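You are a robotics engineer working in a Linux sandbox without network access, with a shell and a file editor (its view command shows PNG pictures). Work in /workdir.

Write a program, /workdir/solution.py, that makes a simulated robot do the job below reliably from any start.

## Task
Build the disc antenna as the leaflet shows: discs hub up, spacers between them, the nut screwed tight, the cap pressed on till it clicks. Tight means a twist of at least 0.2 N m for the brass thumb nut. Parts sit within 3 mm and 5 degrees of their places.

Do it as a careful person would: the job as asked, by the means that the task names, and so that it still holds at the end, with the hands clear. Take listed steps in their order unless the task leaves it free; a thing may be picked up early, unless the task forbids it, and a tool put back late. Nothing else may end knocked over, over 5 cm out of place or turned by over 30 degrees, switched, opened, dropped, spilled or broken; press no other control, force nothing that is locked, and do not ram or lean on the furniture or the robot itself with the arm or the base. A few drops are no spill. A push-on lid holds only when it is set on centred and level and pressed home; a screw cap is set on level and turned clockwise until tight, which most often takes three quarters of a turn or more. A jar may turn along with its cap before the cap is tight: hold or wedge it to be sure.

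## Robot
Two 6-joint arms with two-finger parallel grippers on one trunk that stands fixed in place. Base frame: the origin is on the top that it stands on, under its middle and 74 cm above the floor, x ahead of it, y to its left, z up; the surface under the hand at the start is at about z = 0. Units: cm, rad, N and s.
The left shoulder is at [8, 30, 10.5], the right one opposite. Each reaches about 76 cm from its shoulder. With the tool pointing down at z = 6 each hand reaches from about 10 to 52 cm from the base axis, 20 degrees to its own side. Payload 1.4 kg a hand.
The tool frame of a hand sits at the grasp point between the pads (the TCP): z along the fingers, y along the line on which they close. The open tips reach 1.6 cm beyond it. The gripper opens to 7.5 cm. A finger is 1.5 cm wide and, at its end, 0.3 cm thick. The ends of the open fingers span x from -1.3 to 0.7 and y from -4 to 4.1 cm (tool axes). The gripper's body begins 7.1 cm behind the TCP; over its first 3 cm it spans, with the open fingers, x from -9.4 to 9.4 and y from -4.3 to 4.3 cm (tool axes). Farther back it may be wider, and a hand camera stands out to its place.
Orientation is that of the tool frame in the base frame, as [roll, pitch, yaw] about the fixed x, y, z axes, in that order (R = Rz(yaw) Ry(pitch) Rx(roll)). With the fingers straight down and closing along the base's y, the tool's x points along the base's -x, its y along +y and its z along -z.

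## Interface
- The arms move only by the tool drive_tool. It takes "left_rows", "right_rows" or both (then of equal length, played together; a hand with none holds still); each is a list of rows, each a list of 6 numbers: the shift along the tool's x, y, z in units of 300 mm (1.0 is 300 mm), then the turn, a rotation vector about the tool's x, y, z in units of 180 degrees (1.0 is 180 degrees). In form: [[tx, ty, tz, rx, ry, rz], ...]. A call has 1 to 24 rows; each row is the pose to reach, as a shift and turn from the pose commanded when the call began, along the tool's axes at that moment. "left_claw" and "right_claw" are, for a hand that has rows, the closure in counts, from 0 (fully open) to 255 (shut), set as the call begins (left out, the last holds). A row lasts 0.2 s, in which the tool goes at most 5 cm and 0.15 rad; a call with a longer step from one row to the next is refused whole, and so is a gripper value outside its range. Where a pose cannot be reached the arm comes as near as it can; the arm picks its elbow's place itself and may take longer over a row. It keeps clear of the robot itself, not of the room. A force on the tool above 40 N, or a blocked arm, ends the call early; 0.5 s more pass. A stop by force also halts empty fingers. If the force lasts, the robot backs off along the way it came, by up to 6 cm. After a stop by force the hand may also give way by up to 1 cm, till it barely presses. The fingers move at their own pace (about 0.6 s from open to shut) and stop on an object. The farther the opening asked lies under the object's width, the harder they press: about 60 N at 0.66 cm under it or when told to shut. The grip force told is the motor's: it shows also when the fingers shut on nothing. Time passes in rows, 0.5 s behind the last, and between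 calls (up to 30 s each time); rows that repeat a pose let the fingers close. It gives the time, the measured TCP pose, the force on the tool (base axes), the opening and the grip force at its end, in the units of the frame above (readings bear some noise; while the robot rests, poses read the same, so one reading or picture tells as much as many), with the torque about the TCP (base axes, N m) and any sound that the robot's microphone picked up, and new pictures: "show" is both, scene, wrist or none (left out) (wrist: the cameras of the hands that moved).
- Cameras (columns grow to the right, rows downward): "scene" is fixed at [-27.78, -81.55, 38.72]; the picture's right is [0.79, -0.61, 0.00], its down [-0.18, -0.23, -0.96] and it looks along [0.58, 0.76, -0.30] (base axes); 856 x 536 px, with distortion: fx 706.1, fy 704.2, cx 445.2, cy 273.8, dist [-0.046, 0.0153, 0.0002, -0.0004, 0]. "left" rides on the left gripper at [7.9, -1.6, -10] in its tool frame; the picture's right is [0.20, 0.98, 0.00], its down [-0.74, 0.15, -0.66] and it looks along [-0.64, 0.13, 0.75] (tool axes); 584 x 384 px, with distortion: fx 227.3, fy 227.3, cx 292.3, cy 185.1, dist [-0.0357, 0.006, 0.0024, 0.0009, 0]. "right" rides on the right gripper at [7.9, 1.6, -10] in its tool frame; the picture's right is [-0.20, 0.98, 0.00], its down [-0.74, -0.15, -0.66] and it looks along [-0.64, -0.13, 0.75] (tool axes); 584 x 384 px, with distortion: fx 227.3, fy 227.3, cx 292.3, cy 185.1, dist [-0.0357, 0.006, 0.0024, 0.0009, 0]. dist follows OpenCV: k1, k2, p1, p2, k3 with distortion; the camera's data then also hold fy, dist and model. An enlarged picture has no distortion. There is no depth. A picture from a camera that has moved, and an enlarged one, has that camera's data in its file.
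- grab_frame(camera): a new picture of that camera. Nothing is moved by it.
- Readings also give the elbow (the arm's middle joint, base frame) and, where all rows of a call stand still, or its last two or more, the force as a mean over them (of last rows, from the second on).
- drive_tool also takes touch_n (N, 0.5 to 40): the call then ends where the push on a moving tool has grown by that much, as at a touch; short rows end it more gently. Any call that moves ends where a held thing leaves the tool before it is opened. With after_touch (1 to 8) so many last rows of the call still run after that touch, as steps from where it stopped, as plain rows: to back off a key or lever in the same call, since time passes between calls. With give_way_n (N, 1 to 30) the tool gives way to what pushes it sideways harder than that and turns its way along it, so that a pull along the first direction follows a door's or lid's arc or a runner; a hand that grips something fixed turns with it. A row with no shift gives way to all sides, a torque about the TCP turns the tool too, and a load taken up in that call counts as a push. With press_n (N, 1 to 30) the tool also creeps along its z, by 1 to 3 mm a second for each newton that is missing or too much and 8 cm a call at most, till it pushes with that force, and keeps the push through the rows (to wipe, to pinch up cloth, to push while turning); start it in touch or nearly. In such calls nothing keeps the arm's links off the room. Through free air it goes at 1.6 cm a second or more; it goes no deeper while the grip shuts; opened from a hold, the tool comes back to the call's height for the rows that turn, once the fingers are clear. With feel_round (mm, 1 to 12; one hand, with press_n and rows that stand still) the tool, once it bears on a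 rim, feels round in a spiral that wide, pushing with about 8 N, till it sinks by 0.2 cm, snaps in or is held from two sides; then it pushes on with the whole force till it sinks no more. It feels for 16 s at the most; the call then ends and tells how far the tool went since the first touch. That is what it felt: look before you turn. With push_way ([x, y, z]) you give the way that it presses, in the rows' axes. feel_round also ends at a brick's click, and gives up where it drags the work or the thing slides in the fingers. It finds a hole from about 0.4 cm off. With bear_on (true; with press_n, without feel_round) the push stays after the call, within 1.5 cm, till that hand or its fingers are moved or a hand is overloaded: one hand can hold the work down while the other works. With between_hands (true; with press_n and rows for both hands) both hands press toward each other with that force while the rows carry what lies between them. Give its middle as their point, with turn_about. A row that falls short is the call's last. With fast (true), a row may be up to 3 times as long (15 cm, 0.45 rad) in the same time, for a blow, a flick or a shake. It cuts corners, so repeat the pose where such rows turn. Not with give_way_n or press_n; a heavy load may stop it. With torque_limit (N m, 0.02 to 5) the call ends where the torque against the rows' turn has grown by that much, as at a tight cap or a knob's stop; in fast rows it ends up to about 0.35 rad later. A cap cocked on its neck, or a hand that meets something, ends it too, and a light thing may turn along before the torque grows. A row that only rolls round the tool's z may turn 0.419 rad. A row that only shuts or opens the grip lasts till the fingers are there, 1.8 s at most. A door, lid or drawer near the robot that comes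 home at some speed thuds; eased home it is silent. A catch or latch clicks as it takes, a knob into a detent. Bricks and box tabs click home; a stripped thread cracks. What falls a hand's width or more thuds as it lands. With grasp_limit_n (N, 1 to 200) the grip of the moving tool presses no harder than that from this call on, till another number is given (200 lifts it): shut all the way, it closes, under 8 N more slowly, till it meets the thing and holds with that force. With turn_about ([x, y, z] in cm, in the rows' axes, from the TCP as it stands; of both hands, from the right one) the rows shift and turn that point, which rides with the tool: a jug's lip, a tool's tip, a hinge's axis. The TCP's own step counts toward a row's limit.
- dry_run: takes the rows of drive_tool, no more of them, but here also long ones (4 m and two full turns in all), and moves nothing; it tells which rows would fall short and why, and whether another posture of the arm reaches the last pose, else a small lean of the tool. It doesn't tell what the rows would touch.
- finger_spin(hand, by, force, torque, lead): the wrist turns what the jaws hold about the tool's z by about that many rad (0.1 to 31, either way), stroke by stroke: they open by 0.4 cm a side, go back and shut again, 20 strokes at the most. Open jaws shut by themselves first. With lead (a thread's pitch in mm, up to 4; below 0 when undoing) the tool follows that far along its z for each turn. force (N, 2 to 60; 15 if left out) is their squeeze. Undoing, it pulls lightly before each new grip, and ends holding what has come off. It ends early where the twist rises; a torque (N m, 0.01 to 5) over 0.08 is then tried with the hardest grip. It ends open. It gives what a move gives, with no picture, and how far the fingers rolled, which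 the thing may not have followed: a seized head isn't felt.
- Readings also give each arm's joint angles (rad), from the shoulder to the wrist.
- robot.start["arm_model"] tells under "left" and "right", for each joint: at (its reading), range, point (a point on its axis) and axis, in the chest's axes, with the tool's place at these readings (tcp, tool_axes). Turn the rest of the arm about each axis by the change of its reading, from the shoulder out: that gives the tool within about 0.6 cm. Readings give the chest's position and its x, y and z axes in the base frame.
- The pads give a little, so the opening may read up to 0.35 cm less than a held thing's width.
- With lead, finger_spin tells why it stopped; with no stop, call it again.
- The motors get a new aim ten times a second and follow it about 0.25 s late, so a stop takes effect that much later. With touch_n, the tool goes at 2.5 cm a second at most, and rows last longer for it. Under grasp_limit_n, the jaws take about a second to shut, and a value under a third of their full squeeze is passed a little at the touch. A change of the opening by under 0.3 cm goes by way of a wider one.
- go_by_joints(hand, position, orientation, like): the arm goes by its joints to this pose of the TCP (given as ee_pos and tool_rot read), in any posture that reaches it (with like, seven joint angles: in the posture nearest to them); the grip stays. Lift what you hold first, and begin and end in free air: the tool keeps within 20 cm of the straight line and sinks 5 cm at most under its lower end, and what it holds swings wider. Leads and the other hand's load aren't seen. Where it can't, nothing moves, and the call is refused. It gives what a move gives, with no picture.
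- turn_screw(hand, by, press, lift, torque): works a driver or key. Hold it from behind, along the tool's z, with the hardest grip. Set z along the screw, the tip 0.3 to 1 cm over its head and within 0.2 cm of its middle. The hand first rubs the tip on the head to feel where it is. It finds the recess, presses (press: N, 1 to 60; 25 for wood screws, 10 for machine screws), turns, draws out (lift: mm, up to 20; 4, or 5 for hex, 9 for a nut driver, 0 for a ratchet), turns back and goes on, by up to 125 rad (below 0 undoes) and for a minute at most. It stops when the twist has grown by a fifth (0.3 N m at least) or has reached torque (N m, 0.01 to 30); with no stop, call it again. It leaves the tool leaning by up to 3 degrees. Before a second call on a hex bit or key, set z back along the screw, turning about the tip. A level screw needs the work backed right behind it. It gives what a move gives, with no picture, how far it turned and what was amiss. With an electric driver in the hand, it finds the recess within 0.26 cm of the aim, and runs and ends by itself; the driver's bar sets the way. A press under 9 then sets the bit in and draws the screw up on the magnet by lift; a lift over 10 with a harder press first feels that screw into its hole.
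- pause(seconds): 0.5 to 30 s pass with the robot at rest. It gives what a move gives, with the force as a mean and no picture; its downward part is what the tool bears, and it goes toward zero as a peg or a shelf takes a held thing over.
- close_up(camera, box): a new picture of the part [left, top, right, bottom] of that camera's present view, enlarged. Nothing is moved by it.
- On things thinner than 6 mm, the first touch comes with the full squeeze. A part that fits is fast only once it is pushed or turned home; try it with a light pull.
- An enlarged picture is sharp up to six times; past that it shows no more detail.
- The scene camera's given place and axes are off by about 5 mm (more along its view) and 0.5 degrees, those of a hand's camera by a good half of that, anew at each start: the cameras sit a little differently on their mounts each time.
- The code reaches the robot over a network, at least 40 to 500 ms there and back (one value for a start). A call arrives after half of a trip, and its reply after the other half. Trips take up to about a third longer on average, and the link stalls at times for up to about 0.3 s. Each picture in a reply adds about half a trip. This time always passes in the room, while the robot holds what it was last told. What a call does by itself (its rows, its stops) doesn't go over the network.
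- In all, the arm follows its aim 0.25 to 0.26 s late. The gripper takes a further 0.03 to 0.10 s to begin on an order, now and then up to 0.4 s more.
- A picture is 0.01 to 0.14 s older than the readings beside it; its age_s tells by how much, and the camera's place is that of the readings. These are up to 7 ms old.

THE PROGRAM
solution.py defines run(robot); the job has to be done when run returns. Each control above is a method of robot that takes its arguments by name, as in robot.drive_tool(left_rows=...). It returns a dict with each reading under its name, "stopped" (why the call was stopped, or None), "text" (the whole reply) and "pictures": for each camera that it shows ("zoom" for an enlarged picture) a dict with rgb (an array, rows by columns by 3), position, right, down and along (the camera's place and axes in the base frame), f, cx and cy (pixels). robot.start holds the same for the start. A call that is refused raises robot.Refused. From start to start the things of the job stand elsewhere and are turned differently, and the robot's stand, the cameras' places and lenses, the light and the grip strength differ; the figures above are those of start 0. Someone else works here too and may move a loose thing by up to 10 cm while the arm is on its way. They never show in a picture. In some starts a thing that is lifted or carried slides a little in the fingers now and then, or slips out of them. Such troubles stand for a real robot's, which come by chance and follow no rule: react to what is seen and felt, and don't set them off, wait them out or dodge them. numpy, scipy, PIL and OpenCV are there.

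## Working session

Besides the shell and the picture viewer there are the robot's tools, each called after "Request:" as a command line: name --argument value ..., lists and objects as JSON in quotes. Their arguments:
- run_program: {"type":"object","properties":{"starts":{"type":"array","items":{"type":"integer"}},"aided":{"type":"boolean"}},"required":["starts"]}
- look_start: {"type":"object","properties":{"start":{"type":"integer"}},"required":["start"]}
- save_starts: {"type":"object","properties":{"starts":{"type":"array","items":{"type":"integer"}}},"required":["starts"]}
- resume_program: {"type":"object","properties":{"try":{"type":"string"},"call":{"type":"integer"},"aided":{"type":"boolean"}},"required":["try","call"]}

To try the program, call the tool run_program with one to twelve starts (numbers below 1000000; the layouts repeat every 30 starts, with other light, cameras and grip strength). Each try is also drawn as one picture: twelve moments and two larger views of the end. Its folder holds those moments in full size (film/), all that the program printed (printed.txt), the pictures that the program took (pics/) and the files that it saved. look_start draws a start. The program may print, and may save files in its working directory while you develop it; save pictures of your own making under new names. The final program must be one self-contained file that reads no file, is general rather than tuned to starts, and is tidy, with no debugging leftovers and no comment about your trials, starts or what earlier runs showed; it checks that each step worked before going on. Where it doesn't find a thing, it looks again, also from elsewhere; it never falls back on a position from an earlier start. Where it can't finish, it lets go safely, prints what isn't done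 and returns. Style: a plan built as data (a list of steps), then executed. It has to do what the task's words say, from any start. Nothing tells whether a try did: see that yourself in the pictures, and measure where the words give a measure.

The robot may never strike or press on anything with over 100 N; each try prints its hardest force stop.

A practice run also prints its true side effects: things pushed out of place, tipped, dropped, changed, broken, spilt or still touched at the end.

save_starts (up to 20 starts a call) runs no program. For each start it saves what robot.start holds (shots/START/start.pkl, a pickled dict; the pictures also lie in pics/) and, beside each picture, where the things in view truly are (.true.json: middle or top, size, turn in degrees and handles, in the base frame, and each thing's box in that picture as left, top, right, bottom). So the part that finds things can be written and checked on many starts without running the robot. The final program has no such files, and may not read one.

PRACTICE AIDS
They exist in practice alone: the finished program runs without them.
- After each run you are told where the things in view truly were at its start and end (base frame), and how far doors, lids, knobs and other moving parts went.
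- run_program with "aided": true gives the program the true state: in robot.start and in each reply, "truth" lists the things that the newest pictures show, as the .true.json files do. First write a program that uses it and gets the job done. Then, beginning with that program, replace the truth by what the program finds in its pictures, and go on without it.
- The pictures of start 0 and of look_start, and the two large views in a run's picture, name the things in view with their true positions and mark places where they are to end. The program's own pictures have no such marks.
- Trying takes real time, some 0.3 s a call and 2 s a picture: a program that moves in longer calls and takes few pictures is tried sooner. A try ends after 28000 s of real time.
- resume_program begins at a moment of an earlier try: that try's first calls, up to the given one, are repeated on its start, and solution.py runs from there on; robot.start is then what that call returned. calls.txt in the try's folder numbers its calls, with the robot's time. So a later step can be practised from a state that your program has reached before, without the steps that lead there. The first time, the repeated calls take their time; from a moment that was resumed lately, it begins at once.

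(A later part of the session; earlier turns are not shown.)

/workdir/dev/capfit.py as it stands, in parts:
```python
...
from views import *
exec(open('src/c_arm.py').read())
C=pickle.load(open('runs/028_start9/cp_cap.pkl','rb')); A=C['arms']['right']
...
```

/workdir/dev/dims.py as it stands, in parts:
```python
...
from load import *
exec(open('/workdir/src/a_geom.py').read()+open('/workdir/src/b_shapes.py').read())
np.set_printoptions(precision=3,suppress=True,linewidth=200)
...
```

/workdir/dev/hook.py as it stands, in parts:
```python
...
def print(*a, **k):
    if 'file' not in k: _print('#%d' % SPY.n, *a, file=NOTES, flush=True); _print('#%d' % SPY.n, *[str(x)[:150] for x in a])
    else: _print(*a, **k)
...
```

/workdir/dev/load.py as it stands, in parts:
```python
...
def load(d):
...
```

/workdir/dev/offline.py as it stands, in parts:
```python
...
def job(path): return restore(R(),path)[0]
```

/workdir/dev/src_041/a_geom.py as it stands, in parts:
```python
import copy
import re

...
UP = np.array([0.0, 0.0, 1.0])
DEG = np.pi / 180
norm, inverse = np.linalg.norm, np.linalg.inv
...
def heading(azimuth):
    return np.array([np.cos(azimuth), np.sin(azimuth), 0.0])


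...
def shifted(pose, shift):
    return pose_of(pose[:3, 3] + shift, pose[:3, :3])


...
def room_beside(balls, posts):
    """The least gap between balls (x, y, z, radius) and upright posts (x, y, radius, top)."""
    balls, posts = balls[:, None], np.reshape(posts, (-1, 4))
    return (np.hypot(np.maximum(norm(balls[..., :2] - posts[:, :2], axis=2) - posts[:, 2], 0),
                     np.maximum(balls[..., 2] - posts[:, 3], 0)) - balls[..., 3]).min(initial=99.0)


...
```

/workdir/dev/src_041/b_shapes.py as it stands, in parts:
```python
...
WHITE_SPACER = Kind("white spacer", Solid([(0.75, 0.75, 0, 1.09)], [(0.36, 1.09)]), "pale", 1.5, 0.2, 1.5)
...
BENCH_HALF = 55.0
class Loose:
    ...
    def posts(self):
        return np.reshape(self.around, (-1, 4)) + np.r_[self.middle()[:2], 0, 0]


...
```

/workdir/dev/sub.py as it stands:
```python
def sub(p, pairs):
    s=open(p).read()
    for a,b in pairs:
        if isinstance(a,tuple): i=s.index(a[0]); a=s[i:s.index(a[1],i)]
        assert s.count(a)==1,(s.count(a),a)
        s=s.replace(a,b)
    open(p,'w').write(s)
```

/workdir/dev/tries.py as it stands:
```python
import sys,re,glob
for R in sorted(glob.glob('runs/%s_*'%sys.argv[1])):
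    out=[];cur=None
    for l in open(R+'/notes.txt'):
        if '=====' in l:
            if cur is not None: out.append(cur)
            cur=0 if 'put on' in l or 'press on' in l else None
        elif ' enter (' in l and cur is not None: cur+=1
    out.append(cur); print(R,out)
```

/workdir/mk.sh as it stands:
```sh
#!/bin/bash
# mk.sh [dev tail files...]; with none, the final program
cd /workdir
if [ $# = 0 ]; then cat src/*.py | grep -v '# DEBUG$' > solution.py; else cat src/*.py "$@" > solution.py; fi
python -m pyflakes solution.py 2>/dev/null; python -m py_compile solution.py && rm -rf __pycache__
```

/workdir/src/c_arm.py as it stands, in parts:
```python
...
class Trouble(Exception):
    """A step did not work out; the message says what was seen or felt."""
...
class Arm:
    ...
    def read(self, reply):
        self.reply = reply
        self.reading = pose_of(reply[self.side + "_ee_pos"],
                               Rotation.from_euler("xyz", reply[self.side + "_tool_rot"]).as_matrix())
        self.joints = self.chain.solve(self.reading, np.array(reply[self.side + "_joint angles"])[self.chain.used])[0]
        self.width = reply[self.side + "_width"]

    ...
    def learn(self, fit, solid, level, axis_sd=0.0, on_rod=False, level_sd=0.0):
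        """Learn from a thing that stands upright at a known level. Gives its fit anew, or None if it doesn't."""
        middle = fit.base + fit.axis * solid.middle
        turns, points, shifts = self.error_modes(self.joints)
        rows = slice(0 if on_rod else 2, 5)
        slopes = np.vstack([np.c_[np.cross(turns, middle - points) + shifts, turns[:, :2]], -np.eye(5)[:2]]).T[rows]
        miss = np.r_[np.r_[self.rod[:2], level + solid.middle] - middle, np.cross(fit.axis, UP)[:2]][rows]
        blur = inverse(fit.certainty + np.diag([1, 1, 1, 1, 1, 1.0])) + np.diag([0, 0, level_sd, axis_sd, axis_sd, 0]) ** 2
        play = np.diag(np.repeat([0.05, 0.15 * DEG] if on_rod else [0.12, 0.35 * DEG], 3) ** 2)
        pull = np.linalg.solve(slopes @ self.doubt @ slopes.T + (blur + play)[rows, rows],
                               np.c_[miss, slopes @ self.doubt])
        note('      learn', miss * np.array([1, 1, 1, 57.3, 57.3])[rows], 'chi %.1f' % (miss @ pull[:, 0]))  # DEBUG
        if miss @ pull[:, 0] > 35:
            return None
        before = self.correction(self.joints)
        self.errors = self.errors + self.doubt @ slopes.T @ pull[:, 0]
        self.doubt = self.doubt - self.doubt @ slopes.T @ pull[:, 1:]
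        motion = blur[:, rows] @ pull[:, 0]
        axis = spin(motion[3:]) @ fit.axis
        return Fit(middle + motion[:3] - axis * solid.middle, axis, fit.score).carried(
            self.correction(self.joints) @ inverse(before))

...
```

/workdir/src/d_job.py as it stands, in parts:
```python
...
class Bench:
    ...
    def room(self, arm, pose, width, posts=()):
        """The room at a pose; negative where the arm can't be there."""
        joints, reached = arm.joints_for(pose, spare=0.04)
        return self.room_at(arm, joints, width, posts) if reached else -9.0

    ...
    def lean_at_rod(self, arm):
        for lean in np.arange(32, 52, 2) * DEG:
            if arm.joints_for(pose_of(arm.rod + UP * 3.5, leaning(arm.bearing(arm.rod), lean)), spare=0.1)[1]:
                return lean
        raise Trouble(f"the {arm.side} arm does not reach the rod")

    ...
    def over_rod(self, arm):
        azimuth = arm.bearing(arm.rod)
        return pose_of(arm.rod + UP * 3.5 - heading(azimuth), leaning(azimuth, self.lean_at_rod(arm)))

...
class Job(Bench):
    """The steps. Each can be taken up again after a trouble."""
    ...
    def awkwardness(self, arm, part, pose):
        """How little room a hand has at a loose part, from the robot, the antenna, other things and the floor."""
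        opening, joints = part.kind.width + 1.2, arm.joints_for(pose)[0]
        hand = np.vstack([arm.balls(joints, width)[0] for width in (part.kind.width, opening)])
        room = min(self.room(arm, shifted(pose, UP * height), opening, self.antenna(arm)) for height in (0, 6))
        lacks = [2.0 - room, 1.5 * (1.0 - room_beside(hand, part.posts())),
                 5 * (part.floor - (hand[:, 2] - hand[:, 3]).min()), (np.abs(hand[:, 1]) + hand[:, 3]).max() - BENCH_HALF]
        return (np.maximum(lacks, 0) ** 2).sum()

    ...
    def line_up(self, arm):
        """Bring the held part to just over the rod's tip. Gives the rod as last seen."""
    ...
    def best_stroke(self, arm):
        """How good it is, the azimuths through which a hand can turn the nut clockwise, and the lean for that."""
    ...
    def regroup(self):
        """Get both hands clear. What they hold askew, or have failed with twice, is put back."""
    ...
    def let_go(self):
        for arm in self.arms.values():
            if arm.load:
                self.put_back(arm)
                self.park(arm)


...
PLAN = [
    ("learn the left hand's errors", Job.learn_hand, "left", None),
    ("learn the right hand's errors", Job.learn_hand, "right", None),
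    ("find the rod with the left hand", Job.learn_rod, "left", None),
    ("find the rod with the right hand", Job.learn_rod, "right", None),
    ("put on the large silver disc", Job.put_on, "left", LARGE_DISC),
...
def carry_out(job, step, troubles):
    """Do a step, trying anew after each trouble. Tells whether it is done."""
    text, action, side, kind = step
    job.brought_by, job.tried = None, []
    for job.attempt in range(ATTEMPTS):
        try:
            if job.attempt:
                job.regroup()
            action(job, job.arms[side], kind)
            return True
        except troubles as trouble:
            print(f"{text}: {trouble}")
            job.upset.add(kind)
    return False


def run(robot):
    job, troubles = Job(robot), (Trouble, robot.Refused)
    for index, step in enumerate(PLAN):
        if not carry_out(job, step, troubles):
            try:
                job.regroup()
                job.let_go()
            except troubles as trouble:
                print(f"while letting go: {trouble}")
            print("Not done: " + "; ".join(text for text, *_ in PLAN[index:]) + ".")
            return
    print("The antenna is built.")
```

```bash
cd /workdir && python - <<'E'
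import sys; sys.path.insert(0,'dev')
from sub import sub
sub('src/a_geom.py',[("import copy\n",'''"""Builds the disc antenna: threads discs and spacers on the rod, screws the nut tight and presses the cap on.

Parts are found by laying their outlines on the pictures of the hand cameras. Lengths are in cm, angles in rad.
"""
import copy
''')])
sub('src/c_arm.py',[("""        blur = inverse(fit.certainty + np.diag([1, 1, 1, 1, 1, 1.0])) + np.diag([0, 0, level_sd, axis_sd, axis_sd, 0]) ** 2
""","""        blur = inverse(fit.certainty + np.eye(6)) + np.diag([0, 0, level_sd, axis_sd, axis_sd, 0]) ** 2
""")])
sub('src/d_job.py',[("""        lacks = [2.0 - room, 1.5 * (1.0 - room_beside(hand, part.posts())),
                 5 * (part.floor - (hand[:, 2] - hand[:, 3]).min()), (np.abs(hand[:, 1]) + hand[:, 3]).max() - BENCH_HALF]
""","""        lowest, outmost = (hand[:, 2] - hand[:, 3]).min(), (np.abs(hand[:, 1]) + hand[:, 3]).max()
        lacks = [2.0 - room, 1.5 * (1.0 - room_beside(hand, part.posts())), 5 * (part.floor - lowest),
                 outmost - BENCH_HALF]
"""),
("(Trouble, robot.Refused)\n","(Trouble, robot.Refused, ValueError, cv2.error)\n")])
E
cat > /tmp/t.py <<'E'
exec(open('/workdir/dev/offline.py').read())
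import glob,json
J=job('/workdir/runs/041_start121/'+sorted(x.split('/')[-1] for x in glob.glob('/workdir/runs/041_start121/cp*'))[6])
a=J.arms['left']
for r in (10,12,14,15,16,18,20,45,50,52,54,56,58,60,62,64):
    a.errors[-2:]=(a.root+heading(-0.8)*r)[:2]
    try:
        lean=J.lean_at_rod(a); p=J.over_rod(a)
        print(r,'lean %.0f'%(lean/DEG),'room %.1f'%J.room(a,p,1.5),'low %.1f'%J.room(a,shifted(p,-UP*9),1.5),'stroke',len(J.best_stroke(a)[1]) if J.stack else '')
    except Trouble as e: print(r,e)
F=[]
for s in range(30):
    for f in glob.glob('/workdir/shots/%d/pics/*scene*.true.json'%s)+glob.glob('/workdir/shots/%d/*scene*.true.json'%s):
        t=json.load(open(f)); t=t if isinstance(t,list) else t['things']
        F+=[x['centre'][:2] for x in t if 'foot' in x['name']]
F=np.array(F); d=np.array([norm(F-[6,30],axis=1),norm(F-[6,-30],axis=1)]); print(len(F),np.sort(d.max(0)),np.sort(d.min(0)))
E
python /tmp/t.py; grep -l "does not see the rod" runs/03[389]_*/notes.txt runs/041_*/notes.txt
```

```text
10 lean 44 room 9.6 low 1.3 stroke 0
12 lean 38 room 10.5 low 2.7 stroke 0
14 lean 34 room 11.6 low 3.7 stroke 0
15 lean 32 room 12.2 low 4.1 stroke 0
16 lean 32 room 12.9 low 4.1 stroke 0
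18 lean 32 room 13.1 low 4.1 stroke 5
20 lean 32 room 13.1 low 4.1 stroke 6
45 lean 32 room 17.2 low 17.6 stroke 19
50 lean 38 room 17.2 low 17.7 stroke 19
52 lean 42 room 17.3 low 17.7 stroke 19
54 lean 46 room 17.4 low 17.8 stroke 19
56 lean 50 room 17.5 low 18.0 stroke 17
58 the left arm does not reach the rod
60 the left arm does not reach the rod
62 the left arm does not reach the rod
64 the left arm does not reach the rod
30 [33.43 35.18 36.83 37.04 37.13 37.57 37.94 38.   38.01 39.27 39.45 40.13 42.39 43.11 43.32 43.51 43.86 43.88 43.99 44.08 44.4  44.96 45.27 45.45 47.79 47.95 49.12 50.14 51.7  51.91] [20.62 20.92 23.02 23.6  24.1  24.32 25.63 26.66 27.01 27.03 27.41 27.79 28.59 29.17 30.05 30.42 30.6  30.81 30.92 33.18 34.   34.98 38.81 38.96 39.49 40.3  41.89 41.94 42.67 43.47]
runs/033_start76/notes.txt
runs/038_start102/notes.txt
runs/038_start107/notes.txt
runs/039_start115/notes.txt
runs/041_start122/notes.txt
runs/041_start124/notes.txt
```

```bash
cd /workdir && ./mk.sh dev/hook.py && rm -rf dev/src_043 && cp -r src dev/src_043
```

```text
(no output)
```

Request:
run_program --starts '[135,136,137,138,139,140,141,142,143,145,147,148]' --aided true

```text
start 135: the program ran to its end; ended at 1288 s after 855 calls; force stops 0; side effects: none; picture: runs/043_start135/film.png
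truly, at the start (base frame, cm): antenna foot middle [41.7, 5.2, 10.4], turned -27.0 degrees; large silver disc middle [41.4, 38.3, 1.0], turned -94.0 degrees; copper disc middle [41.8, 27.7, 1.0], turned -94.0 degrees; short white spacer middle [26.2, -23.1, 1.0], turned 85.0 degrees; gold disc middle [29.8, 40.3, 1.0], turned -94.0 degrees; long black spacer middle [26.4, -29.2, 1.4], turned -66.0 degrees; small silver disc middle [28.0, 28.2, 1.0], turned -94.0 degrees; long black spacer middle [34.4, -17.5, 1.4], turned -90.0 degrees; small silver disc middle [33.3, 32.9, 1.0], turned -94.0 degrees; long black spacer middle [32.6, -23.4, 1.4], turned 58.0 degrees; small silver disc middle [42.4, -18.5, 1.0], turned -90.0 degrees; brass thumb nut middle [42.4, -25.7, 1.1], turned -90.0 degrees; red tip cap middle [44.2, -30.6, 1.2], turned -57.0 degrees; disc tray middle [35.6, 33.9, 0.6], turned -94.0 degrees; spacer tray middle [35.6, -24.5, 0.6], turned -90.0 degrees; red test lead middle [38.1, -47.0, 0.3]
truly, at the end (base frame, cm): antenna foot middle [41.7, 5.3, 10.4], turned -28.0 degrees; large silver disc middle [41.7, 5.2, 3.2], turned -150.0 degrees; copper disc middle [41.6, 5.3, 5.5], turned -130.0 degrees; gold disc middle [41.7, 5.3, 7.7], turned -158.0 degrees; small silver disc middle [41.7, 5.4, 10.9], turned -159.0 degrees; small silver disc middle [41.7, 5.3, 14.1], turned -149.0 degrees; long black spacer middle [41.7, 5.3, 9.3], turned 90.0 degrees; small silver disc middle [41.7, 5.3, 17.3], turned -82.0 degrees; brass thumb nut middle [41.7, 5.3, 18.6], turned 167.0 degrees; red tip cap middle [41.7, 5.3, 20.5], turned -10.0 degrees; red test plug middle [25.9, -45.0, 0.6], turned 90.0 degrees; red test plug middle [25.9, -49.0, 0.6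], turned 90.0 degrees; blue test plug middle [25.9, 50.5, 0.6], turned 90.0 degrees; yellow test plug middle [25.9, -51.0, 0.6], turned 90.0 degrees; disc tray middle [35.6, 33.9, 0.6], turned -94.0 degrees; blue test plug middle [25.9, 54.5, 0.6], turned 90.0 degrees
#855 The antenna is built.

start 136: the program ran to its end; ended at 1351 s after 892 calls; force stops 0; side effects: none; picture: runs/043_start136/film.png
truly, at the start (base frame, cm): antenna foot middle [42.0, 7.1, 10.4], turned 92.0 degrees; large silver disc middle [39.5, 35.3, 1.0], turned -84.0 degrees; short white spacer middle [27.5, -18.0, 1.0], turned -88.0 degrees; copper disc middle [41.7, 24.9, 1.0], turned -84.0 degrees; short white spacer middle [27.8, -24.9, 1.0], turned -88.0 degrees; gold disc middle [27.7, 35.2, 1.0], turned -84.0 degrees; long black spacer middle [28.0, -31.9, 1.4], turned -88.0 degrees; small silver disc middle [27.5, 21.1, 1.0], turned 37.0 degrees; long black spacer middle [32.5, -19.4, 1.4], turned 26.0 degrees; small silver disc middle [32.5, 28.5, 1.0], turned -84.0 degrees; long black spacer middle [34.4, -24.7, 1.4], turned -88.0 degrees; small silver disc middle [40.1, -17.6, 1.0], turned 161.0 degrees; brass thumb nut middle [42.4, -25.6, 1.1], turned -88.0 degrees; red tip cap middle [42.6, -31.8, 1.2], turned -88.0 degrees; disc tray middle [34.5, 29.9, 0.6], turned -84.0 degrees; spacer tray middle [35.6, -24.7, 0.6], turned -88.0 degrees
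truly, at the end (base frame, cm): antenna foot middle [42.0, 7.2, 10.4], turned 91.0 degrees; large silver disc middle [42.0, 7.2, 3.2], turned -128.0 degrees; copper disc middle [41.9, 7.2, 5.5], turned -109.0 degrees; gold disc middle [42.0, 7.3, 7.7], turned -155.0 degrees; long black spacer middle [41.9, 7.3, 9.3], turned -32.0 degrees; small silver disc middle [41.9, 7.2, 10.9], turned 33.0 degrees; small silver disc middle [41.9, 7.2, 14.1], turned -128.0 degrees; long black spacer middle [41.9, 7.2, 12.5], turned -68.0 degrees; small silver disc middle [41.9, 7.2, 17.3], turned 169.0 degrees; brass thumb nut middle [42.0, 7.2, 18.6], turned 149.0 degrees; red tip cap middle [42.0, 7.2, 20.5], turned -34.0 degrees; blue test plug middle [25.9, 45.5, 0.6], turned 90.0 degrees; blue test plug middle [25.9, 49.5, 0.6], turned 90.0 degrees; red test plug middle [25.9, -50.0, 0.6], turned 90.0 degrees; grey test plug middle [25.9, 51.5, 0.6], turned 90.0 degrees; disc tray middle [34.5, 29.9, 0.6], turned -84.0 degrees
#892 The antenna is built.

start 137: the program ran to its end; ended at 1334 s after 860 calls; force stops 0; side effects: none; picture: runs/043_start137/film.png
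truly, at the start (base frame, cm): antenna foot middle [25.0, 1.8, 10.4], turned -141.0 degrees; large silver disc middle [35.3, 32.8, 1.0], turned -83.0 degrees; short white spacer middle [23.9, -23.7, 1.0], turned 132.0 degrees; copper disc middle [37.7, 22.4, 1.0], turned -83.0 degrees; short white spacer middle [23.4, -29.8, 1.0], turned -90.0 degrees; gold disc middle [22.0, 33.8, 1.0], turned -58.0 degrees; long black spacer middle [23.4, -36.8, 1.4], turned -90.0 degrees; small silver disc middle [24.0, 20.3, 1.0], turned -83.0 degrees; long black spacer middle [30.0, -22.9, 1.4], turned -90.0 degrees; small silver disc middle [28.4, 25.9, 1.0], turned -83.0 degrees; long black spacer middle [30.0, -29.9, 1.4], turned -90.0 degrees; small silver disc middle [38.0, -23.9, 1.0], turned -90.0 degrees; brass thumb nut middle [38.0, -31.1, 1.1], turned -90.0 degrees; red tip cap middle [37.0, -38.7, 1.2], turned 46.0 degrees; spacer tray middle [31.2, -29.9, 0.6], turned -90.0 degrees; disc tray middle [30.4, 27.4, 0.6], turned -83.0 degrees
truly, at the end (base frame, cm): antenna foot middle [24.9, 1.8, 10.4], turned -143.0 degrees; large silver disc middle [25.0, 1.8, 3.2], turned -148.0 degrees; short white spacer middle [24.9, 1.8, 6.6], turned -113.0 degrees; copper disc middle [24.8, 1.8, 5.5], turned -131.0 degrees; gold disc middle [24.9, 1.9, 7.7], turned -179.0 degrees; long black spacer middle [24.8, 1.8, 9.3], turned 8.0 degrees; small silver disc middle [24.8, 1.8, 14.1], turned -87.0 degrees; long black spacer middle [24.8, 1.8, 12.5], turned -66.0 degrees; small silver disc middle [24.8, 1.9, 10.9], turned -150.0 degrees; long black spacer middle [24.8, 1.8, 15.7], turned -49.0 degrees; small silver disc middle [24.8, 1.8, 17.3], turned -63.0 degrees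; brass thumb nut middle [24.9, 1.8, 18.6], turned 108.0 degrees; red tip cap middle [24.9, 1.8, 20.5], turned 140.0 degrees; blue test plug middle [20.9, 45.5, 0.6], turned 90.0 degrees; blue test plug middle [20.9, 49.5, 0.6], turned 90.0 degrees; red test plug middle [20.9, -50.0, 0.6], turned 90.0 degrees
#528 put on the nut: the brass thumb nut is no longer seen where it was
#860 The antenna is built.

start 138: the program ran to its end; ended at 1468 s after 840 calls; force stops 0; side effects: none; picture: runs/043_start138/film.png
truly, at the start (base frame, cm): antenna foot middle [13.8, 7.2, 10.4], turned -47.0 degrees; large silver disc middle [36.2, 39.2, 1.0], turned -93.0 degrees; copper disc middle [36.6, 28.5, 1.0], turned -93.0 degrees; short white spacer middle [23.1, -25.4, 1.0], turned -56.0 degrees; gold disc middle [24.5, 41.1, 1.0], turned -93.0 degrees; long black spacer middle [23.6, -28.9, 1.4], turned 42.0 degrees; small silver disc middle [22.8, 28.9, 1.0], turned -93.0 degrees; long black spacer middle [30.2, -19.0, 1.4], turned 67.0 degrees; small silver disc middle [28.1, 33.6, 1.0], turned -93.0 degrees; long black spacer middle [29.1, -24.0, 1.4], turned -93.0 degrees; small silver disc middle [37.4, -18.5, 1.0], turned -93.0 degrees; brass thumb nut middle [37.0, -25.7, 1.1], turned -93.0 degrees; red tip cap middle [35.0, -31.4, 1.2], turned -147.0 degrees; disc tray middle [30.4, 34.7, 0.6], turned -93.0 degrees; spacer tray middle [30.3, -24.1, 0.6], turned -93.0 degrees; red test lead middle [33.1, -47.0, 0.3]
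truly, at the end (base frame, cm): antenna foot middle [13.8, 7.3, 10.4], turned -49.0 degrees; large silver disc middle [13.8, 7.3, 3.2], turned 177.0 degrees; copper disc middle [13.8, 7.3, 5.5], turned -166.0 degrees; gold disc middle [13.8, 7.4, 7.7], turned 149.0 degrees; long black spacer middle [13.7, 7.3, 9.3], turned 55.0 degrees; small silver disc middle [13.8, 7.3, 10.9], turned 150.0 degrees; long black spacer middle [13.7, 7.3, 15.7], turned 154.0 degrees; small silver disc middle [13.8, 7.3, 14.1], turned 172.0 degrees; long black spacer middle [13.7, 7.3, 12.5], turned -47.0 degrees; small silver disc middle [13.8, 7.3, 17.3], turned -52.0 degrees; brass thumb nut middle [13.8, 7.3, 18.6], turned -156.0 degrees; red tip cap middle [13.8, 7.3, 20.5], turned -66.0 degrees; red test plug middle [20.9, -45.0, 0.6], turned 90.0 degrees; disc tray middle [30.4, 34.7, 0.6], turned -93.0 degrees; red test plug middle [20.9, -49.0, 0.6], turned 90.0 degrees; yellow test plug middle [20.9, -51.0, 0.6], turned 90.0 degrees
#840 The antenna is built.

start 139: the program ran to its end; ended at 1313 s after 872 calls; force stops 0; side effects: none; picture: runs/043_start139/film.png
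truly, at the start (base frame, cm): antenna foot middle [25.6, -8.4, 10.4], turned 107.0 degrees; large silver disc middle [41.4, 24.4, 1.0], turned -83.0 degrees; short white spacer middle [28.6, -31.9, 1.0], turned -93.0 degrees; copper disc middle [43.7, 14.0, 1.0], turned -83.0 degrees; short white spacer middle [26.6, -37.5, 1.0], turned 109.0 degrees; gold disc middle [29.7, 24.3, 1.0], turned -83.0 degrees; long black spacer middle [28.0, -45.9, 1.4], turned -93.0 degrees; small silver disc middle [30.1, 12.0, 1.0], turned -83.0 degrees; long black spacer middle [35.2, -32.2, 1.4], turned -93.0 degrees; small silver disc middle [34.5, 17.6, 1.0], turned -83.0 degrees; long black spacer middle [34.9, -39.2, 1.4], turned -93.0 degrees; small silver disc middle [43.2, -33.5, 1.0], turned -93.0 degrees; brass thumb nut middle [42.9, -40.7, 1.1], turned -93.0 degrees; red tip cap middle [43.6, -45.2, 1.2], turned 93.0 degrees; blue test lead middle [38.0, 37.5, 0.3]; spacer tray middle [36.1, -39.2, 0.6], turned -93.0 degrees
truly, at the end (base frame, cm): antenna foot middle [25.2, -8.6, 10.4], turned 101.0 degrees; large silver disc middle [25.2, -8.6, 3.2], turned -139.0 degrees; copper disc middle [25.2, -8.6, 5.5], turned -137.0 degrees; gold disc middle [25.2, -8.6, 7.7], turned -145.0 degrees; long black spacer middle [25.2, -8.5, 12.5], turned -49.0 degrees; small silver disc middle [25.1, -8.6, 14.1], turned -129.0 degrees; long black spacer middle [25.1, -8.6, 15.7], turned -61.0 degrees; small silver disc middle [25.2, -8.5, 10.9], turned -144.0 degrees; long black spacer middle [25.1, -8.6, 9.3], turned -52.0 degrees; small silver disc middle [25.2, -8.5, 17.3], turned -60.0 degrees; brass thumb nut middle [25.2, -8.6, 18.6], turned -154.0 degrees; red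 tip cap middle [25.2, -8.6, 20.5], turned 162.0 degrees; blue test plug middle [25.9, 39.5, 0.6], turned 90.0 degrees; blue test plug middle [25.9, 35.5, 0.6], turned 90.0 degrees; grey test plug middle [25.9, 41.5, 0.6], turned 90.0 degrees; grey test plug middle [25.9, 45.5, 0.6], turned 90.0 degrees
#872 The antenna is built.

start 140: the program ran to its end; ended at 1131 s after 847 calls; force stops 0; side effects: none; picture: runs/043_start140/film.png
truly, at the start (base frame, cm): antenna foot middle [27.4, -8.9, 10.4], turned 129.0 degrees; large silver disc middle [36.3, 29.6, 1.0], turned -89.0 degrees; short white spacer middle [22.8, -27.5, 1.0], turned -90.0 degrees; copper disc middle [37.6, 19.0, 1.0], turned -89.0 degrees; short white spacer middle [22.8, -34.5, 1.0], turned -90.0 degrees; gold disc middle [24.6, 30.6, 1.0], turned -89.0 degrees; long black spacer middle [24.6, -42.8, 1.4], turned -93.0 degrees; small silver disc middle [23.8, 18.4, 1.0], turned -89.0 degrees; long black spacer middle [29.4, -27.5, 1.4], turned -90.0 degrees; small silver disc middle [28.7, 23.5, 1.0], turned -89.0 degrees; long black spacer middle [29.4, -34.5, 1.4], turned -90.0 degrees; small silver disc middle [37.4, -28.5, 1.0], turned -90.0 degrees; brass thumb nut middle [37.4, -35.7, 1.1], turned -90.0 degrees; red tip cap middle [36.9, -40.7, 1.2], turned -60.0 degrees; disc tray middle [30.9, 24.7, 0.6], turned -89.0 degrees; spacer tray middle [30.6, -34.5, 0.6], turned -90.0 degrees
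truly, at the end (base frame, cm): antenna foot middle [27.4, -8.9, 10.4], turned 128.0 degrees; large silver disc middle [27.3, -8.8, 3.2], turned -154.0 degrees; copper disc middle [27.3, -8.9, 5.5], turned -136.0 degrees; small silver disc middle [27.3, -8.8, 14.1], turned -92.0 degrees; small silver disc middle [27.4, -8.8, 17.3], turned -64.0 degrees; brass thumb nut middle [27.4, -8.9, 18.6], turned -155.0 degrees; red tip cap middle [27.4, -8.9, 20.5], turned 6.0 degrees; blue test plug middle [20.9, 40.5, 0.6], turned 90.0 degrees; blue test plug middle [20.9, 44.5, 0.6], turned 90.0 degrees; grey test plug middle [20.9, 46.5, 0.6], turned 90.0 degrees; spacer tray middle [30.6, -34.5, 0.6], turned -90.0 degrees; blue test lead middle [33.0, 42.5, 0.3]; grey test plug middle [20.9, 50.5, 0.6], turned 90.0 degrees; grey test lead middle [33.0, 48.5, 0.3]; black test plug middle [20.9, 52.5, 0.6], turned 90.0 degrees; disc tray middle [30.9, 24.7, 0.6], turned -89.0 degrees
#847 The antenna is built.

start 141: the program ran to its end; ended at 1189 s after 849 calls; force stops 0; side effects: none; picture: runs/043_start141/film.png
truly, at the start (base frame, cm): antenna foot middle [31.1, -0.2, 10.4], turned -79.0 degrees; large silver disc middle [35.4, 33.3, 1.0], turned -82.0 degrees; short white spacer middle [22.8, -22.5, 1.0], turned -90.0 degrees; copper disc middle [37.9, 23.0, 1.0], turned -82.0 degrees; short white spacer middle [22.8, -29.5, 1.0], turned -90.0 degrees; gold disc middle [23.6, 33.0, 1.0], turned -82.0 degrees; long black spacer middle [22.8, -36.5, 1.4], turned -90.0 degrees; small silver disc middle [24.3, 20.7, 1.0], turned -82.0 degrees; long black spacer middle [29.5, -24.0, 1.4], turned -107.0 degrees; small silver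 disc middle [28.5, 26.4, 1.0], turned -82.0 degrees; long black spacer middle [28.2, -29.6, 1.4], turned 90.0 degrees; small silver disc middle [37.4, -23.5, 1.0], turned -90.0 degrees; brass thumb nut middle [37.4, -30.7, 1.1], turned -90.0 degrees; red tip cap middle [38.1, -38.8, 1.2], turned -133.0 degrees; spacer tray middle [30.6, -29.5, 0.6], turned -90.0 degrees; disc tray middle [30.6, 27.8, 0.6], turned -82.0 degrees
truly, at the end (base frame, cm): antenna foot middle [31.1, -0.2, 10.4], turned -80.0 degrees; large silver disc middle [31.1, -0.1, 3.2], turned -140.0 degrees; copper disc middle [31.1, -0.2, 5.5], turned -123.0 degrees; gold disc middle [31.0, -0.2, 7.7], turned -175.0 degrees; small silver disc middle [31.1, -0.2, 14.1], turned -89.0 degrees; small silver disc middle [31.1, -0.1, 10.9], turned -144.0 degrees; small silver disc middle [31.1, -0.1, 17.3], turned -72.0 degrees; brass thumb nut middle [31.1, -0.2, 18.6], turned 167.0 degrees; red tip cap middle [31.1, -0.2, 20.5], turned -10.0 degrees; blue test plug middle [20.9, 45.5, 0.6], turned 90.0 degrees; red test plug middle [20.9, -50.0, 0.6], turned 90.0 degrees; blue test plug middle [20.9, 49.5, 0.6], turned 90.0 degrees; spacer tray middle [30.6, -29.5, 0.6], turned -90.0 degrees; grey test plug middle [20.9, 51.5, 0.6], turned 90.0 degrees; disc tray middle [30.6, 27.8, 0.6], turned -82.0 degrees; blue test lead middle [33.0, 47.5, 0.3]
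#352 put on the second black spacer: the black spacer is no longer seen where it was
#849 The antenna is built.

start 142: the program ran to its end; ended at 1296 s after 867 calls; force stops 0; side effects: none; picture: runs/043_start142/film.png
truly, at the start (base frame, cm): antenna foot middle [16.9, -1.6, 10.4], turned -27.0 degrees; large silver disc middle [36.1, 32.3, 1.0], turned -90.0 degrees; short white spacer middle [22.7, -20.9, 1.0], turned -6.0 degrees; copper disc middle [37.2, 21.7, 1.0], turned -90.0 degrees; short white spacer middle [22.9, -31.2, 1.0], turned 166.0 degrees; gold disc middle [24.4, 33.5, 1.0], turned -90.0 degrees; long black spacer middle [22.8, -36.5, 1.4], turned -90.0 degrees; small silver disc middle [21.7, 20.3, 1.0], turned 60.0 degrees; long black spacer middle [29.4, -22.5, 1.4], turned -90.0 degrees; small silver disc middle [28.4, 26.3, 1.0], turned -90.0 degrees; long black spacer middle [29.4, -29.5, 1.4], turned -90.0 degrees; small silver disc middle [37.4, -23.5, 1.0], turned -90.0 degrees; brass thumb nut middle [37.4, -30.7, 1.1], turned -90.0 degrees; red tip cap middle [37.4, -36.9, 1.2], turned -90.0 degrees; spacer tray middle [30.6, -29.5, 0.6], turned -90.0 degrees; disc tray middle [30.6, 27.5, 0.6], turned -90.0 degrees
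truly, at the end (base frame, cm): antenna foot middle [16.4, -1.9, 10.4], turned -34.0 degrees; large silver disc middle [16.3, -1.9, 3.2], turned -175.0 degrees; copper disc middle [16.3, -1.8, 5.5], turned -150.0 degrees; small silver disc middle [16.3, -1.9, 14.1], turned 41.0 degrees; small silver disc middle [16.3, -1.8, 17.3], turned -59.0 degrees; brass thumb nut middle [16.4, -1.9, 18.6], turned -154.0 degrees; red tip cap middle [16.4, -1.9, 20.5], turned -7.0 degrees; blue test plug middle [20.9, 45.5, 0.6], turned 90.0 degrees; blue test plug middle [20.9, 49.5, 0.6], turned 90.0 degrees; red test plug middle [20.9, -50.0, 0.6], turned 90.0 degrees; spacer tray middle [30.6, -29.5, 0.6], turned -90.0 degrees; disc tray middle [30.6, 27.5, 0.6], turned -90.0 degrees; grey test plug middle [20.9, 51.5, 0.6], turned 90.0 degrees; blue test lead middle [33.0, 47.5, 0.3]; red test plug middle [20.9, -54.0, 0.6], turned 90.0 degrees; grey test plug middle [20.9, 55.5, 0.6], turned 90.0 degrees
#867 The antenna is built.

start 143: the program ran to its end; ended at 1233 s after 850 calls; force stops 0; side effects: none; picture: runs/043_start143/film.png
truly, at the start (base frame, cm): antenna foot middle [19.3, -5.6, 10.4], turned -177.0 degrees; large silver disc middle [31.1, 22.3, 1.0], turned -90.0 degrees; short white spacer middle [17.8, -32.5, 1.0], turned -90.0 degrees; copper disc middle [32.2, 11.7, 1.0], turned -90.0 degrees; short white spacer middle [18.4, -40.5, 1.0], turned -128.0 degrees; gold disc middle [19.4, 23.5, 1.0], turned -90.0 degrees; long black spacer middle [18.5, -44.6, 1.4], turned -61.0 degrees; small silver disc middle [18.4, 11.3, 1.0], turned -90.0 degrees; long black spacer middle [24.4, -32.5, 1.4], turned -90.0 degrees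; small silver disc middle [23.4, 16.3, 1.0], turned -90.0 degrees; long black spacer middle [24.4, -39.5, 1.4], turned -90.0 degrees; small silver disc middle [32.4, -33.5, 1.0], turned -90.0 degrees; brass thumb nut middle [34.3, -40.7, 1.1], turned 112.0 degrees; red tip cap middle [32.4, -46.9, 1.2], turned -90.0 degrees; blue test lead middle [28.0, 37.5, 0.3]; spacer tray middle [25.6, -39.5, 0.6], turned -90.0 degrees
truly, at the end (base frame, cm): antenna foot middle [19.2, -5.7, 10.4], turned -179.0 degrees; large silver disc middle [19.2, -5.7, 3.2], turned -144.0 degrees; copper disc middle [19.1, -5.7, 5.5], turned -132.0 degrees; gold disc middle [19.2, -5.7, 7.7], turned -72.0 degrees; long black spacer middle [19.1, -5.7, 15.7], turned 59.0 degrees; small silver disc middle [19.2, -5.7, 14.1], turned -87.0 degrees; long black spacer middle [19.2, -5.7, 9.3], turned -17.0 degrees; small silver disc middle [19.2, -5.7, 10.9], turned -105.0 degrees; long black spacer middle [19.1, -5.7, 12.5], turned -1.0 degrees; small silver disc middle [19.2, -5.7, 17.3], turned -42.0 degrees; brass thumb nut middle [19.2, -5.7, 18.6], turned 52.0 degrees; red tip cap middle [19.2, -5.7, 20.5], turned 0.0 degrees; blue test plug middle [15.9, 39.5, 0.6], turned 90.0 degrees; spacer tray middle [25.6, -39.5, 0.6], turned -90.0 degrees; blue test lead middle [28.0, 37.5, 0.3]; blue test plug middle [15.9, 35.5, 0.6], turned 90.0 degrees
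#850 The antenna is built.

start 145: the program ran to its end; ended at 1109 s after 864 calls; force stops 0; side effects: none; picture: runs/043_start145/film.png
truly, at the start (base frame, cm): antenna foot middle [35.0, 3.2, 10.4], turned 72.0 degrees; large silver disc middle [36.1, 37.3, 1.0], turned -90.0 degrees; short white spacer middle [23.0, -16.6, 1.0], turned -93.0 degrees; copper disc middle [37.2, 25.7, 1.0], turned -87.0 degrees; gold disc middle [24.4, 38.5, 1.0], turned -90.0 degrees; long black spacer middle [23.4, -32.2, 1.4], turned -109.0 degrees; small silver disc middle [21.4, 27.2, 1.0], turned 135.0 degrees; small silver disc middle [28.4, 31.3, 1.0], turned -90.0 degrees; long black spacer middle [29.2, -23.9, 1.4], turned -93.0 degrees; small silver disc middle [37.5, -18.3, 1.0], turned -93.0 degrees; brass thumb nut middle [37.1, -25.5, 1.1], turned -93.0 degrees; red tip cap middle [34.9, -31.7, 1.2], turned -125.0 degrees; disc tray middle [30.6, 32.5, 0.6], turned -90.0 degrees; spacer tray middle [30.4, -24.0, 0.6], turned -93.0 degrees; red test lead middle [33.1, -47.0, 0.3]; antenna leaflet middle [57.6, 11.9, 13.3], turned -96.0 degrees
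truly, at the end (base frame, cm): antenna foot middle [34.3, 2.9, 10.4], turned 64.0 degrees; large silver disc middle [34.3, 2.8, 3.2], turned -159.0 degrees; copper disc middle [34.3, 2.9, 5.5], turned -134.0 degrees; gold disc middle [34.3, 3.0, 7.7], turned 166.0 degrees; long black spacer middle [34.3, 2.9, 9.3], turned -34.0 degrees; small silver disc middle [34.3, 2.9, 10.9], turned 34.0 degrees; long black spacer middle [34.2, 2.9, 15.7], turned -84.0 degrees; small silver disc middle [34.3, 2.9, 14.1], turned -173.0 degrees; long black spacer middle [34.3, 2.9, 12.5], turned -82.0 degrees; small silver disc middle [34.3, 2.9, 17.3], turned -90.0 degrees; brass thumb nut middle [34.3, 2.9, 18.6], turned 141.0 degrees; red tip cap middle [34.3, 2.9, 20.5], turned -72.0 degrees; red test plug middle [20.9, -45.0, 0.6], turned 90.0 degrees; disc tray middle [30.6, 32.5, 0.6], turned -90.0 degrees; red test plug middle [20.9, -49.0, 0.6], turned 90.0 degrees; blue test plug middle [20.9, 50.5, 0.6], turned 90.0 degrees
#864 The antenna is built.

start 147: the program ran to its end; ended at 1176 s after 863 calls; force stops 0; side effects: none; picture: runs/043_start147/film.png
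truly, at the start (base frame, cm): antenna foot middle [25.2, -11.0, 10.4], turned 37.0 degrees; large silver disc middle [36.4, 29.6, 1.0], turned -89.0 degrees; short white spacer middle [23.1, -27.6, 1.0], turned -90.0 degrees; copper disc middle [37.7, 19.0, 1.0], turned -89.0 degrees; short white spacer middle [23.0, -33.1, 1.0], turned 94.0 degrees; gold disc middle [24.6, 30.5, 1.0], turned -89.0 degrees; long black spacer middle [24.8, -42.8, 1.4], turned 6.0 degrees; small silver disc middle [23.9, 18.3, 1.0], turned -89.0 degrees; long black spacer middle [29.7, -27.6, 1.4], turned -90.0 degrees; small silver disc middle [28.8, 23.4, 1.0], turned -89.0 degrees; long black spacer middle [31.7, -35.0, 1.4], turned 94.0 degrees; small silver disc middle [39.1, -29.8, 1.0], turned 74.0 degrees; brass thumb nut middle [37.7, -35.9, 1.1], turned -90.0 degrees; red tip cap middle [37.6, -42.1, 1.2], turned -90.0 degrees; spacer tray middle [30.9, -34.7, 0.6], turned -90.0 degrees; disc tray middle [31.0, 24.7, 0.6], turned -89.0 degrees
truly, at the end (base frame, cm): antenna foot middle [25.3, -11.1, 10.4], turned 36.0 degrees; large silver disc middle [25.3, -11.1, 3.2], turned -154.0 degrees; short white spacer middle [25.3, -11.1, 6.6], turned -12.0 degrees; copper disc middle [25.3, -11.1, 5.5], turned -136.0 degrees; gold disc middle [25.3, -11.0, 7.7], turned 172.0 degrees; long black spacer middle [25.3, -11.1, 9.3], turned 88.0 degrees; small silver disc middle [25.3, -11.0, 10.9], turned -98.0 degrees; long black spacer middle [25.2, -11.1, 12.5], turned -62.0 degrees; small silver disc middle [25.3, -11.0, 14.1], turned -146.0 degrees; long black spacer middle [25.3, -11.1, 15.7], turned 140.0 degrees; small silver disc middle [25.3, -11.1, 17.3], turned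 98.0 degrees; brass thumb nut middle [25.3, -11.1, 18.6], turned -157.0 degrees; red tip cap middle [25.3, -11.1, 20.5], turned -25.0 degrees; blue test plug middle [20.9, 40.5, 0.6], turned 90.0 degrees; blue test plug middle [20.9, 44.5, 0.6], turned 90.0 degrees; grey test plug middle [20.9, 46.5, 0.6], turned 90.0 degrees
#863 The antenna is built.

start 148: the program ran to its end; ended at 1230 s after 849 calls; force stops 0; side effects: none; picture: runs/043_start148/film.png
truly, at the start (base frame, cm): antenna foot middle [20.0, -11.0, 10.4], turned 63.0 degrees; large silver disc middle [40.7, 28.0, 1.0], turned -84.0 degrees; short white spacer middle [26.8, -29.4, 1.0], turned 160.0 degrees; copper disc middle [42.9, 17.6, 1.0], turned -84.0 degrees; short white spacer middle [27.8, -34.5, 1.0], turned -90.0 degrees; gold disc middle [28.9, 28.0, 1.0], turned -84.0 degrees; long black spacer middle [27.8, -41.5, 1.4], turned -90.0 degrees; small silver disc middle [29.2, 15.8, 1.0], turned -84.0 degrees; long black spacer middle [34.4, -27.5, 1.4], turned -90.0 degrees; small silver disc middle [33.7, 21.3, 1.0], turned -84.0 degrees; long black spacer middle [34.4, -34.5, 1.4], turned -90.0 degrees; small silver disc middle [42.4, -28.5, 1.0], turned -90.0 degrees; brass thumb nut middle [43.2, -36.7, 1.1], turned -21.0 degrees; red tip cap middle [44.4, -41.8, 1.2], turned -100.0 degrees; disc tray middle [35.7, 22.7, 0.6], turned -84.0 degrees; spacer tray middle [35.6, -34.5, 0.6], turned -90.0 degrees
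truly, at the end (base frame, cm): antenna foot middle [20.1, -11.0, 10.4], turned 61.0 degrees; large silver disc middle [20.1, -11.0, 3.2], turned -156.0 degrees; copper disc middle [20.1, -11.0, 5.5], turned -144.0 degrees; gold disc middle [20.1, -11.0, 7.7], turned 179.0 degrees; small silver disc middle [20.1, -11.1, 14.1], turned -138.0 degrees; small silver disc middle [20.1, -11.0, 10.9], turned -150.0 degrees; small silver disc middle [20.2, -11.0, 17.3], turned -52.0 degrees; brass thumb nut middle [20.1, -11.0, 18.6], turned -75.0 degrees; red tip cap middle [20.1, -11.0, 20.5], turned -21.0 degrees; blue test plug middle [25.9, 40.5, 0.6], turned 90.0 degrees; blue test plug middle [25.9, 44.5, 0.6], turned 90.0 degrees; grey test plug middle [25.9, 46.5, 0.6], turned 90.0 degrees; spacer tray middle [35.6, -34.5, 0.6], turned -90.0 degrees; grey test plug middle [25.9, 50.5, 0.6], turned 90.0 degrees; black test plug middle [25.9, 52.5, 0.6], turned 90.0 degrees; blue test lead middle [38.0, 42.5, 0.3]
#849 The antenna is built.
```

```bash
cd /workdir; python dev/nutturn.py 043 | sed -E 's/\[[0-9]+\|[0-9]+\] / /g' | cut -c1-130; python dev/tries.py 043; grep -E "WRONG|a plate|askew|stand up|!!" runs/043_*/notes.txt | grep -v "thud\|snap" | cut -c1-200
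```

```text
start135 0.02 0.01  0.04  0.01  0.04  0.11  0.11  0.13  0.17  0.21  0.25  0.21  0.32  0.35 [24|1]
start136 -0.01 0.01  0.03  0.04  0.01  0.10  0.12  0.14  0.19  0.24  0.24  0.18  0.26  0.30 [20|1]
start137 0.01 0.04  0.00  -0.02  -0.01  0.07  0.12  0.14  0.21  0.22  0.17  0.21  0.27  0.34 [17|2]
start138 0.02 0.01  -0.02  -0.01  -0.00  0.05  0.11  0.09  0.11  0.17  0.26  0.24  0.28  0.28 [19|2]
start139 -0.02 0.01  0.02  -0.02  -0.01  -0.01  0.04  0.12  0.12  0.16  0.21  0.20  0.24  0.33 [21|6]
start140 0.00 -0.00  0.01  0.02  0.00  -0.01  0.05  0.09  0.08  0.14  0.20  0.22  0.26  0.29 [23|1]
start141 0.00 -0.12  -0.02  -0.01  0.01  -0.02  0.08  0.11  0.15  0.19  0.21  0.23  0.30  0.33 [19|1]
start142 -0.04 -0.01  0.00  0.02  0.02  0.01  0.08  0.10  0.14  0.17  0.18  0.10  0.27  0.31 [18|7]
start143 0.00 0.00  0.02  0.02  0.02  0.02  0.11  0.08  0.10  0.15  0.25  0.25  0.24  0.33 [23|2]
start145 0.05 0.03  0.01  -0.01  0.10  0.12  0.14  0.10  0.23  0.27  0.17  0.18  0.32  0.36 [20|8]
start147 0.00 -0.02  -0.00  0.05  0.07  0.04  0.08  0.10  0.11  0.15  0.22  0.24  0.22  0.32 [25|1]
start148 0.01 -0.01  0.04  -0.02  0.05  0.05  0.06  0.09  0.09  0.12  0.07  0.20  0.24  0.33 [23|2]
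runs/043_start135 [1, 1, 1, 1, 1, 1, 1, 1, 1, 1, 1, 1, 2]
runs/043_start136 [1, 1, 1, 1, 1, 2, 1, 1, 1, 1, 1, 6, 1]
runs/043_start137 [1, 1, 1, 1, 1, 1, 1, 1, 1, 1, 1, 2, 1]
runs/043_start138 [1, 1, 1, 1, 1, 1, 1, 1, 1, 1, 1, 1, 1]
runs/043_start139 [1, 1, 1, 1, 2, 1, 4, 1, 1, 1, 1, 1, 1]
runs/043_start140 [1, 1, 1, 1, 1, 1, 1, 1, 1, 1, 1, 1, 1]
runs/043_start141 [1, 1, 1, 1, 1, 1, 1, 1, 1, 1, 1, 1, 1]
runs/043_start142 [1, 1, 1, 1, 3, 1, 1, 1, 1, 1, 1, 2, 1]
runs/043_start143 [1, 1, 1, 1, 1, 1, 1, 1, 1, 1, 1, 2, 1]
runs/043_start145 [1, 4, 1, 1, 1, 1, 1, 1, 1, 1, 1, 1, 1]
runs/043_start147 [1, 1, 2, 1, 1, 1, 1, 1, 1, 1, 1, 2, 1]
runs/043_start148 [1, 1, 1, 1, 1, 1, 1, 1, 1, 1, 1, 2, 1]
runs/043_start137/notes.txt:#535 askew 0.89 [-0.58 -0.15  0.1 ] [ 0. -0.  1.] upright 0.89
runs/043_start141/notes.txt:#358 askew 0.83 [-0.37  0.11  0.06] [0.01 0.   1.  ] upright 0.83
runs/043_start141/notes.txt:#445 askew 0.90 [ 0.19  0.07 -0.09] [-0.  0.  1.] upright 0.90
```

View /workdir/runs/043_start147/film.png

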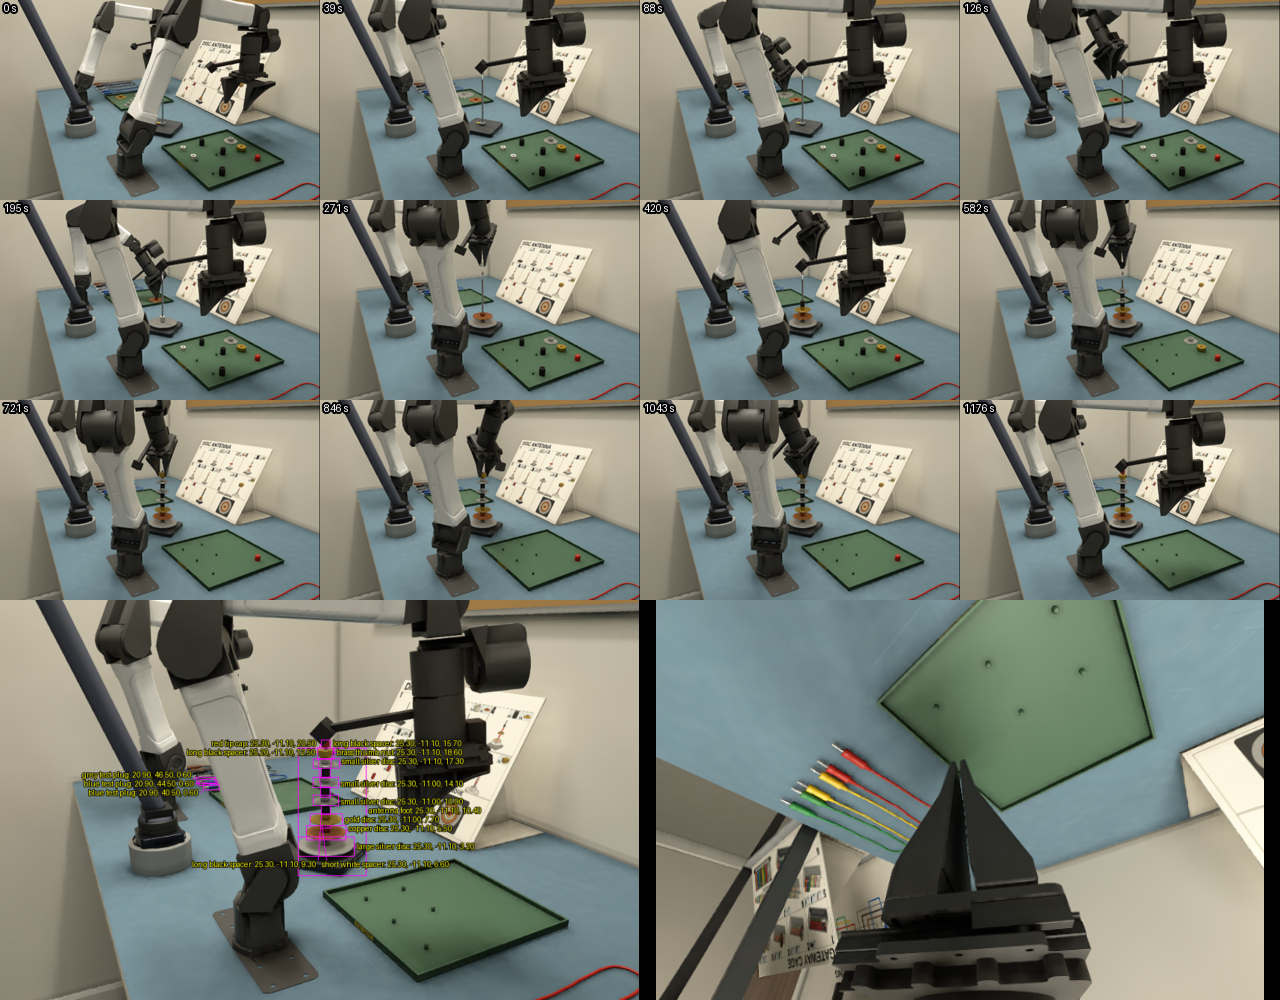

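```bash
cd /workdir && python - <<'E'
import sys; sys.path.insert(0,'dev')
from sub import sub
sub('src/d_job.py',[
('''            try:
                job.regroup()
                job.let_go()
            except troubles as trouble:
                print(f"while letting go: {trouble}")
            print("Not done: " + "; ".join(text for text, *_ in PLAN[index:]) + ".")
            return
''','''            return give_up(job, PLAN[index:], troubles)
'''),
('''def run(robot):
''','''def give_up(job, steps, troubles):
    """Get the hands clear and empty, and tell which steps are left."""
    for action in (job.regroup, job.let_go):
        try:
            action()
        except troubles as trouble:
            print(f"while letting go: {trouble}")
    print("Not done: " + "; ".join(text for text, *_ in steps) + ".")


def run(robot):
''')])
E
cat > dev/tail.py <<'E'
_sor = Job.start_on_rod
def start_on_rod(self, arm):
    if arm.load is WHITE_SPACER:
        self.line_up(arm)
        raise Trouble('forced')
    return _sor(self, arm)
Job.start_on_rod = start_on_rod
E
./mk.sh dev/hook.py dev/tail.py
```

```text
(no output)
```

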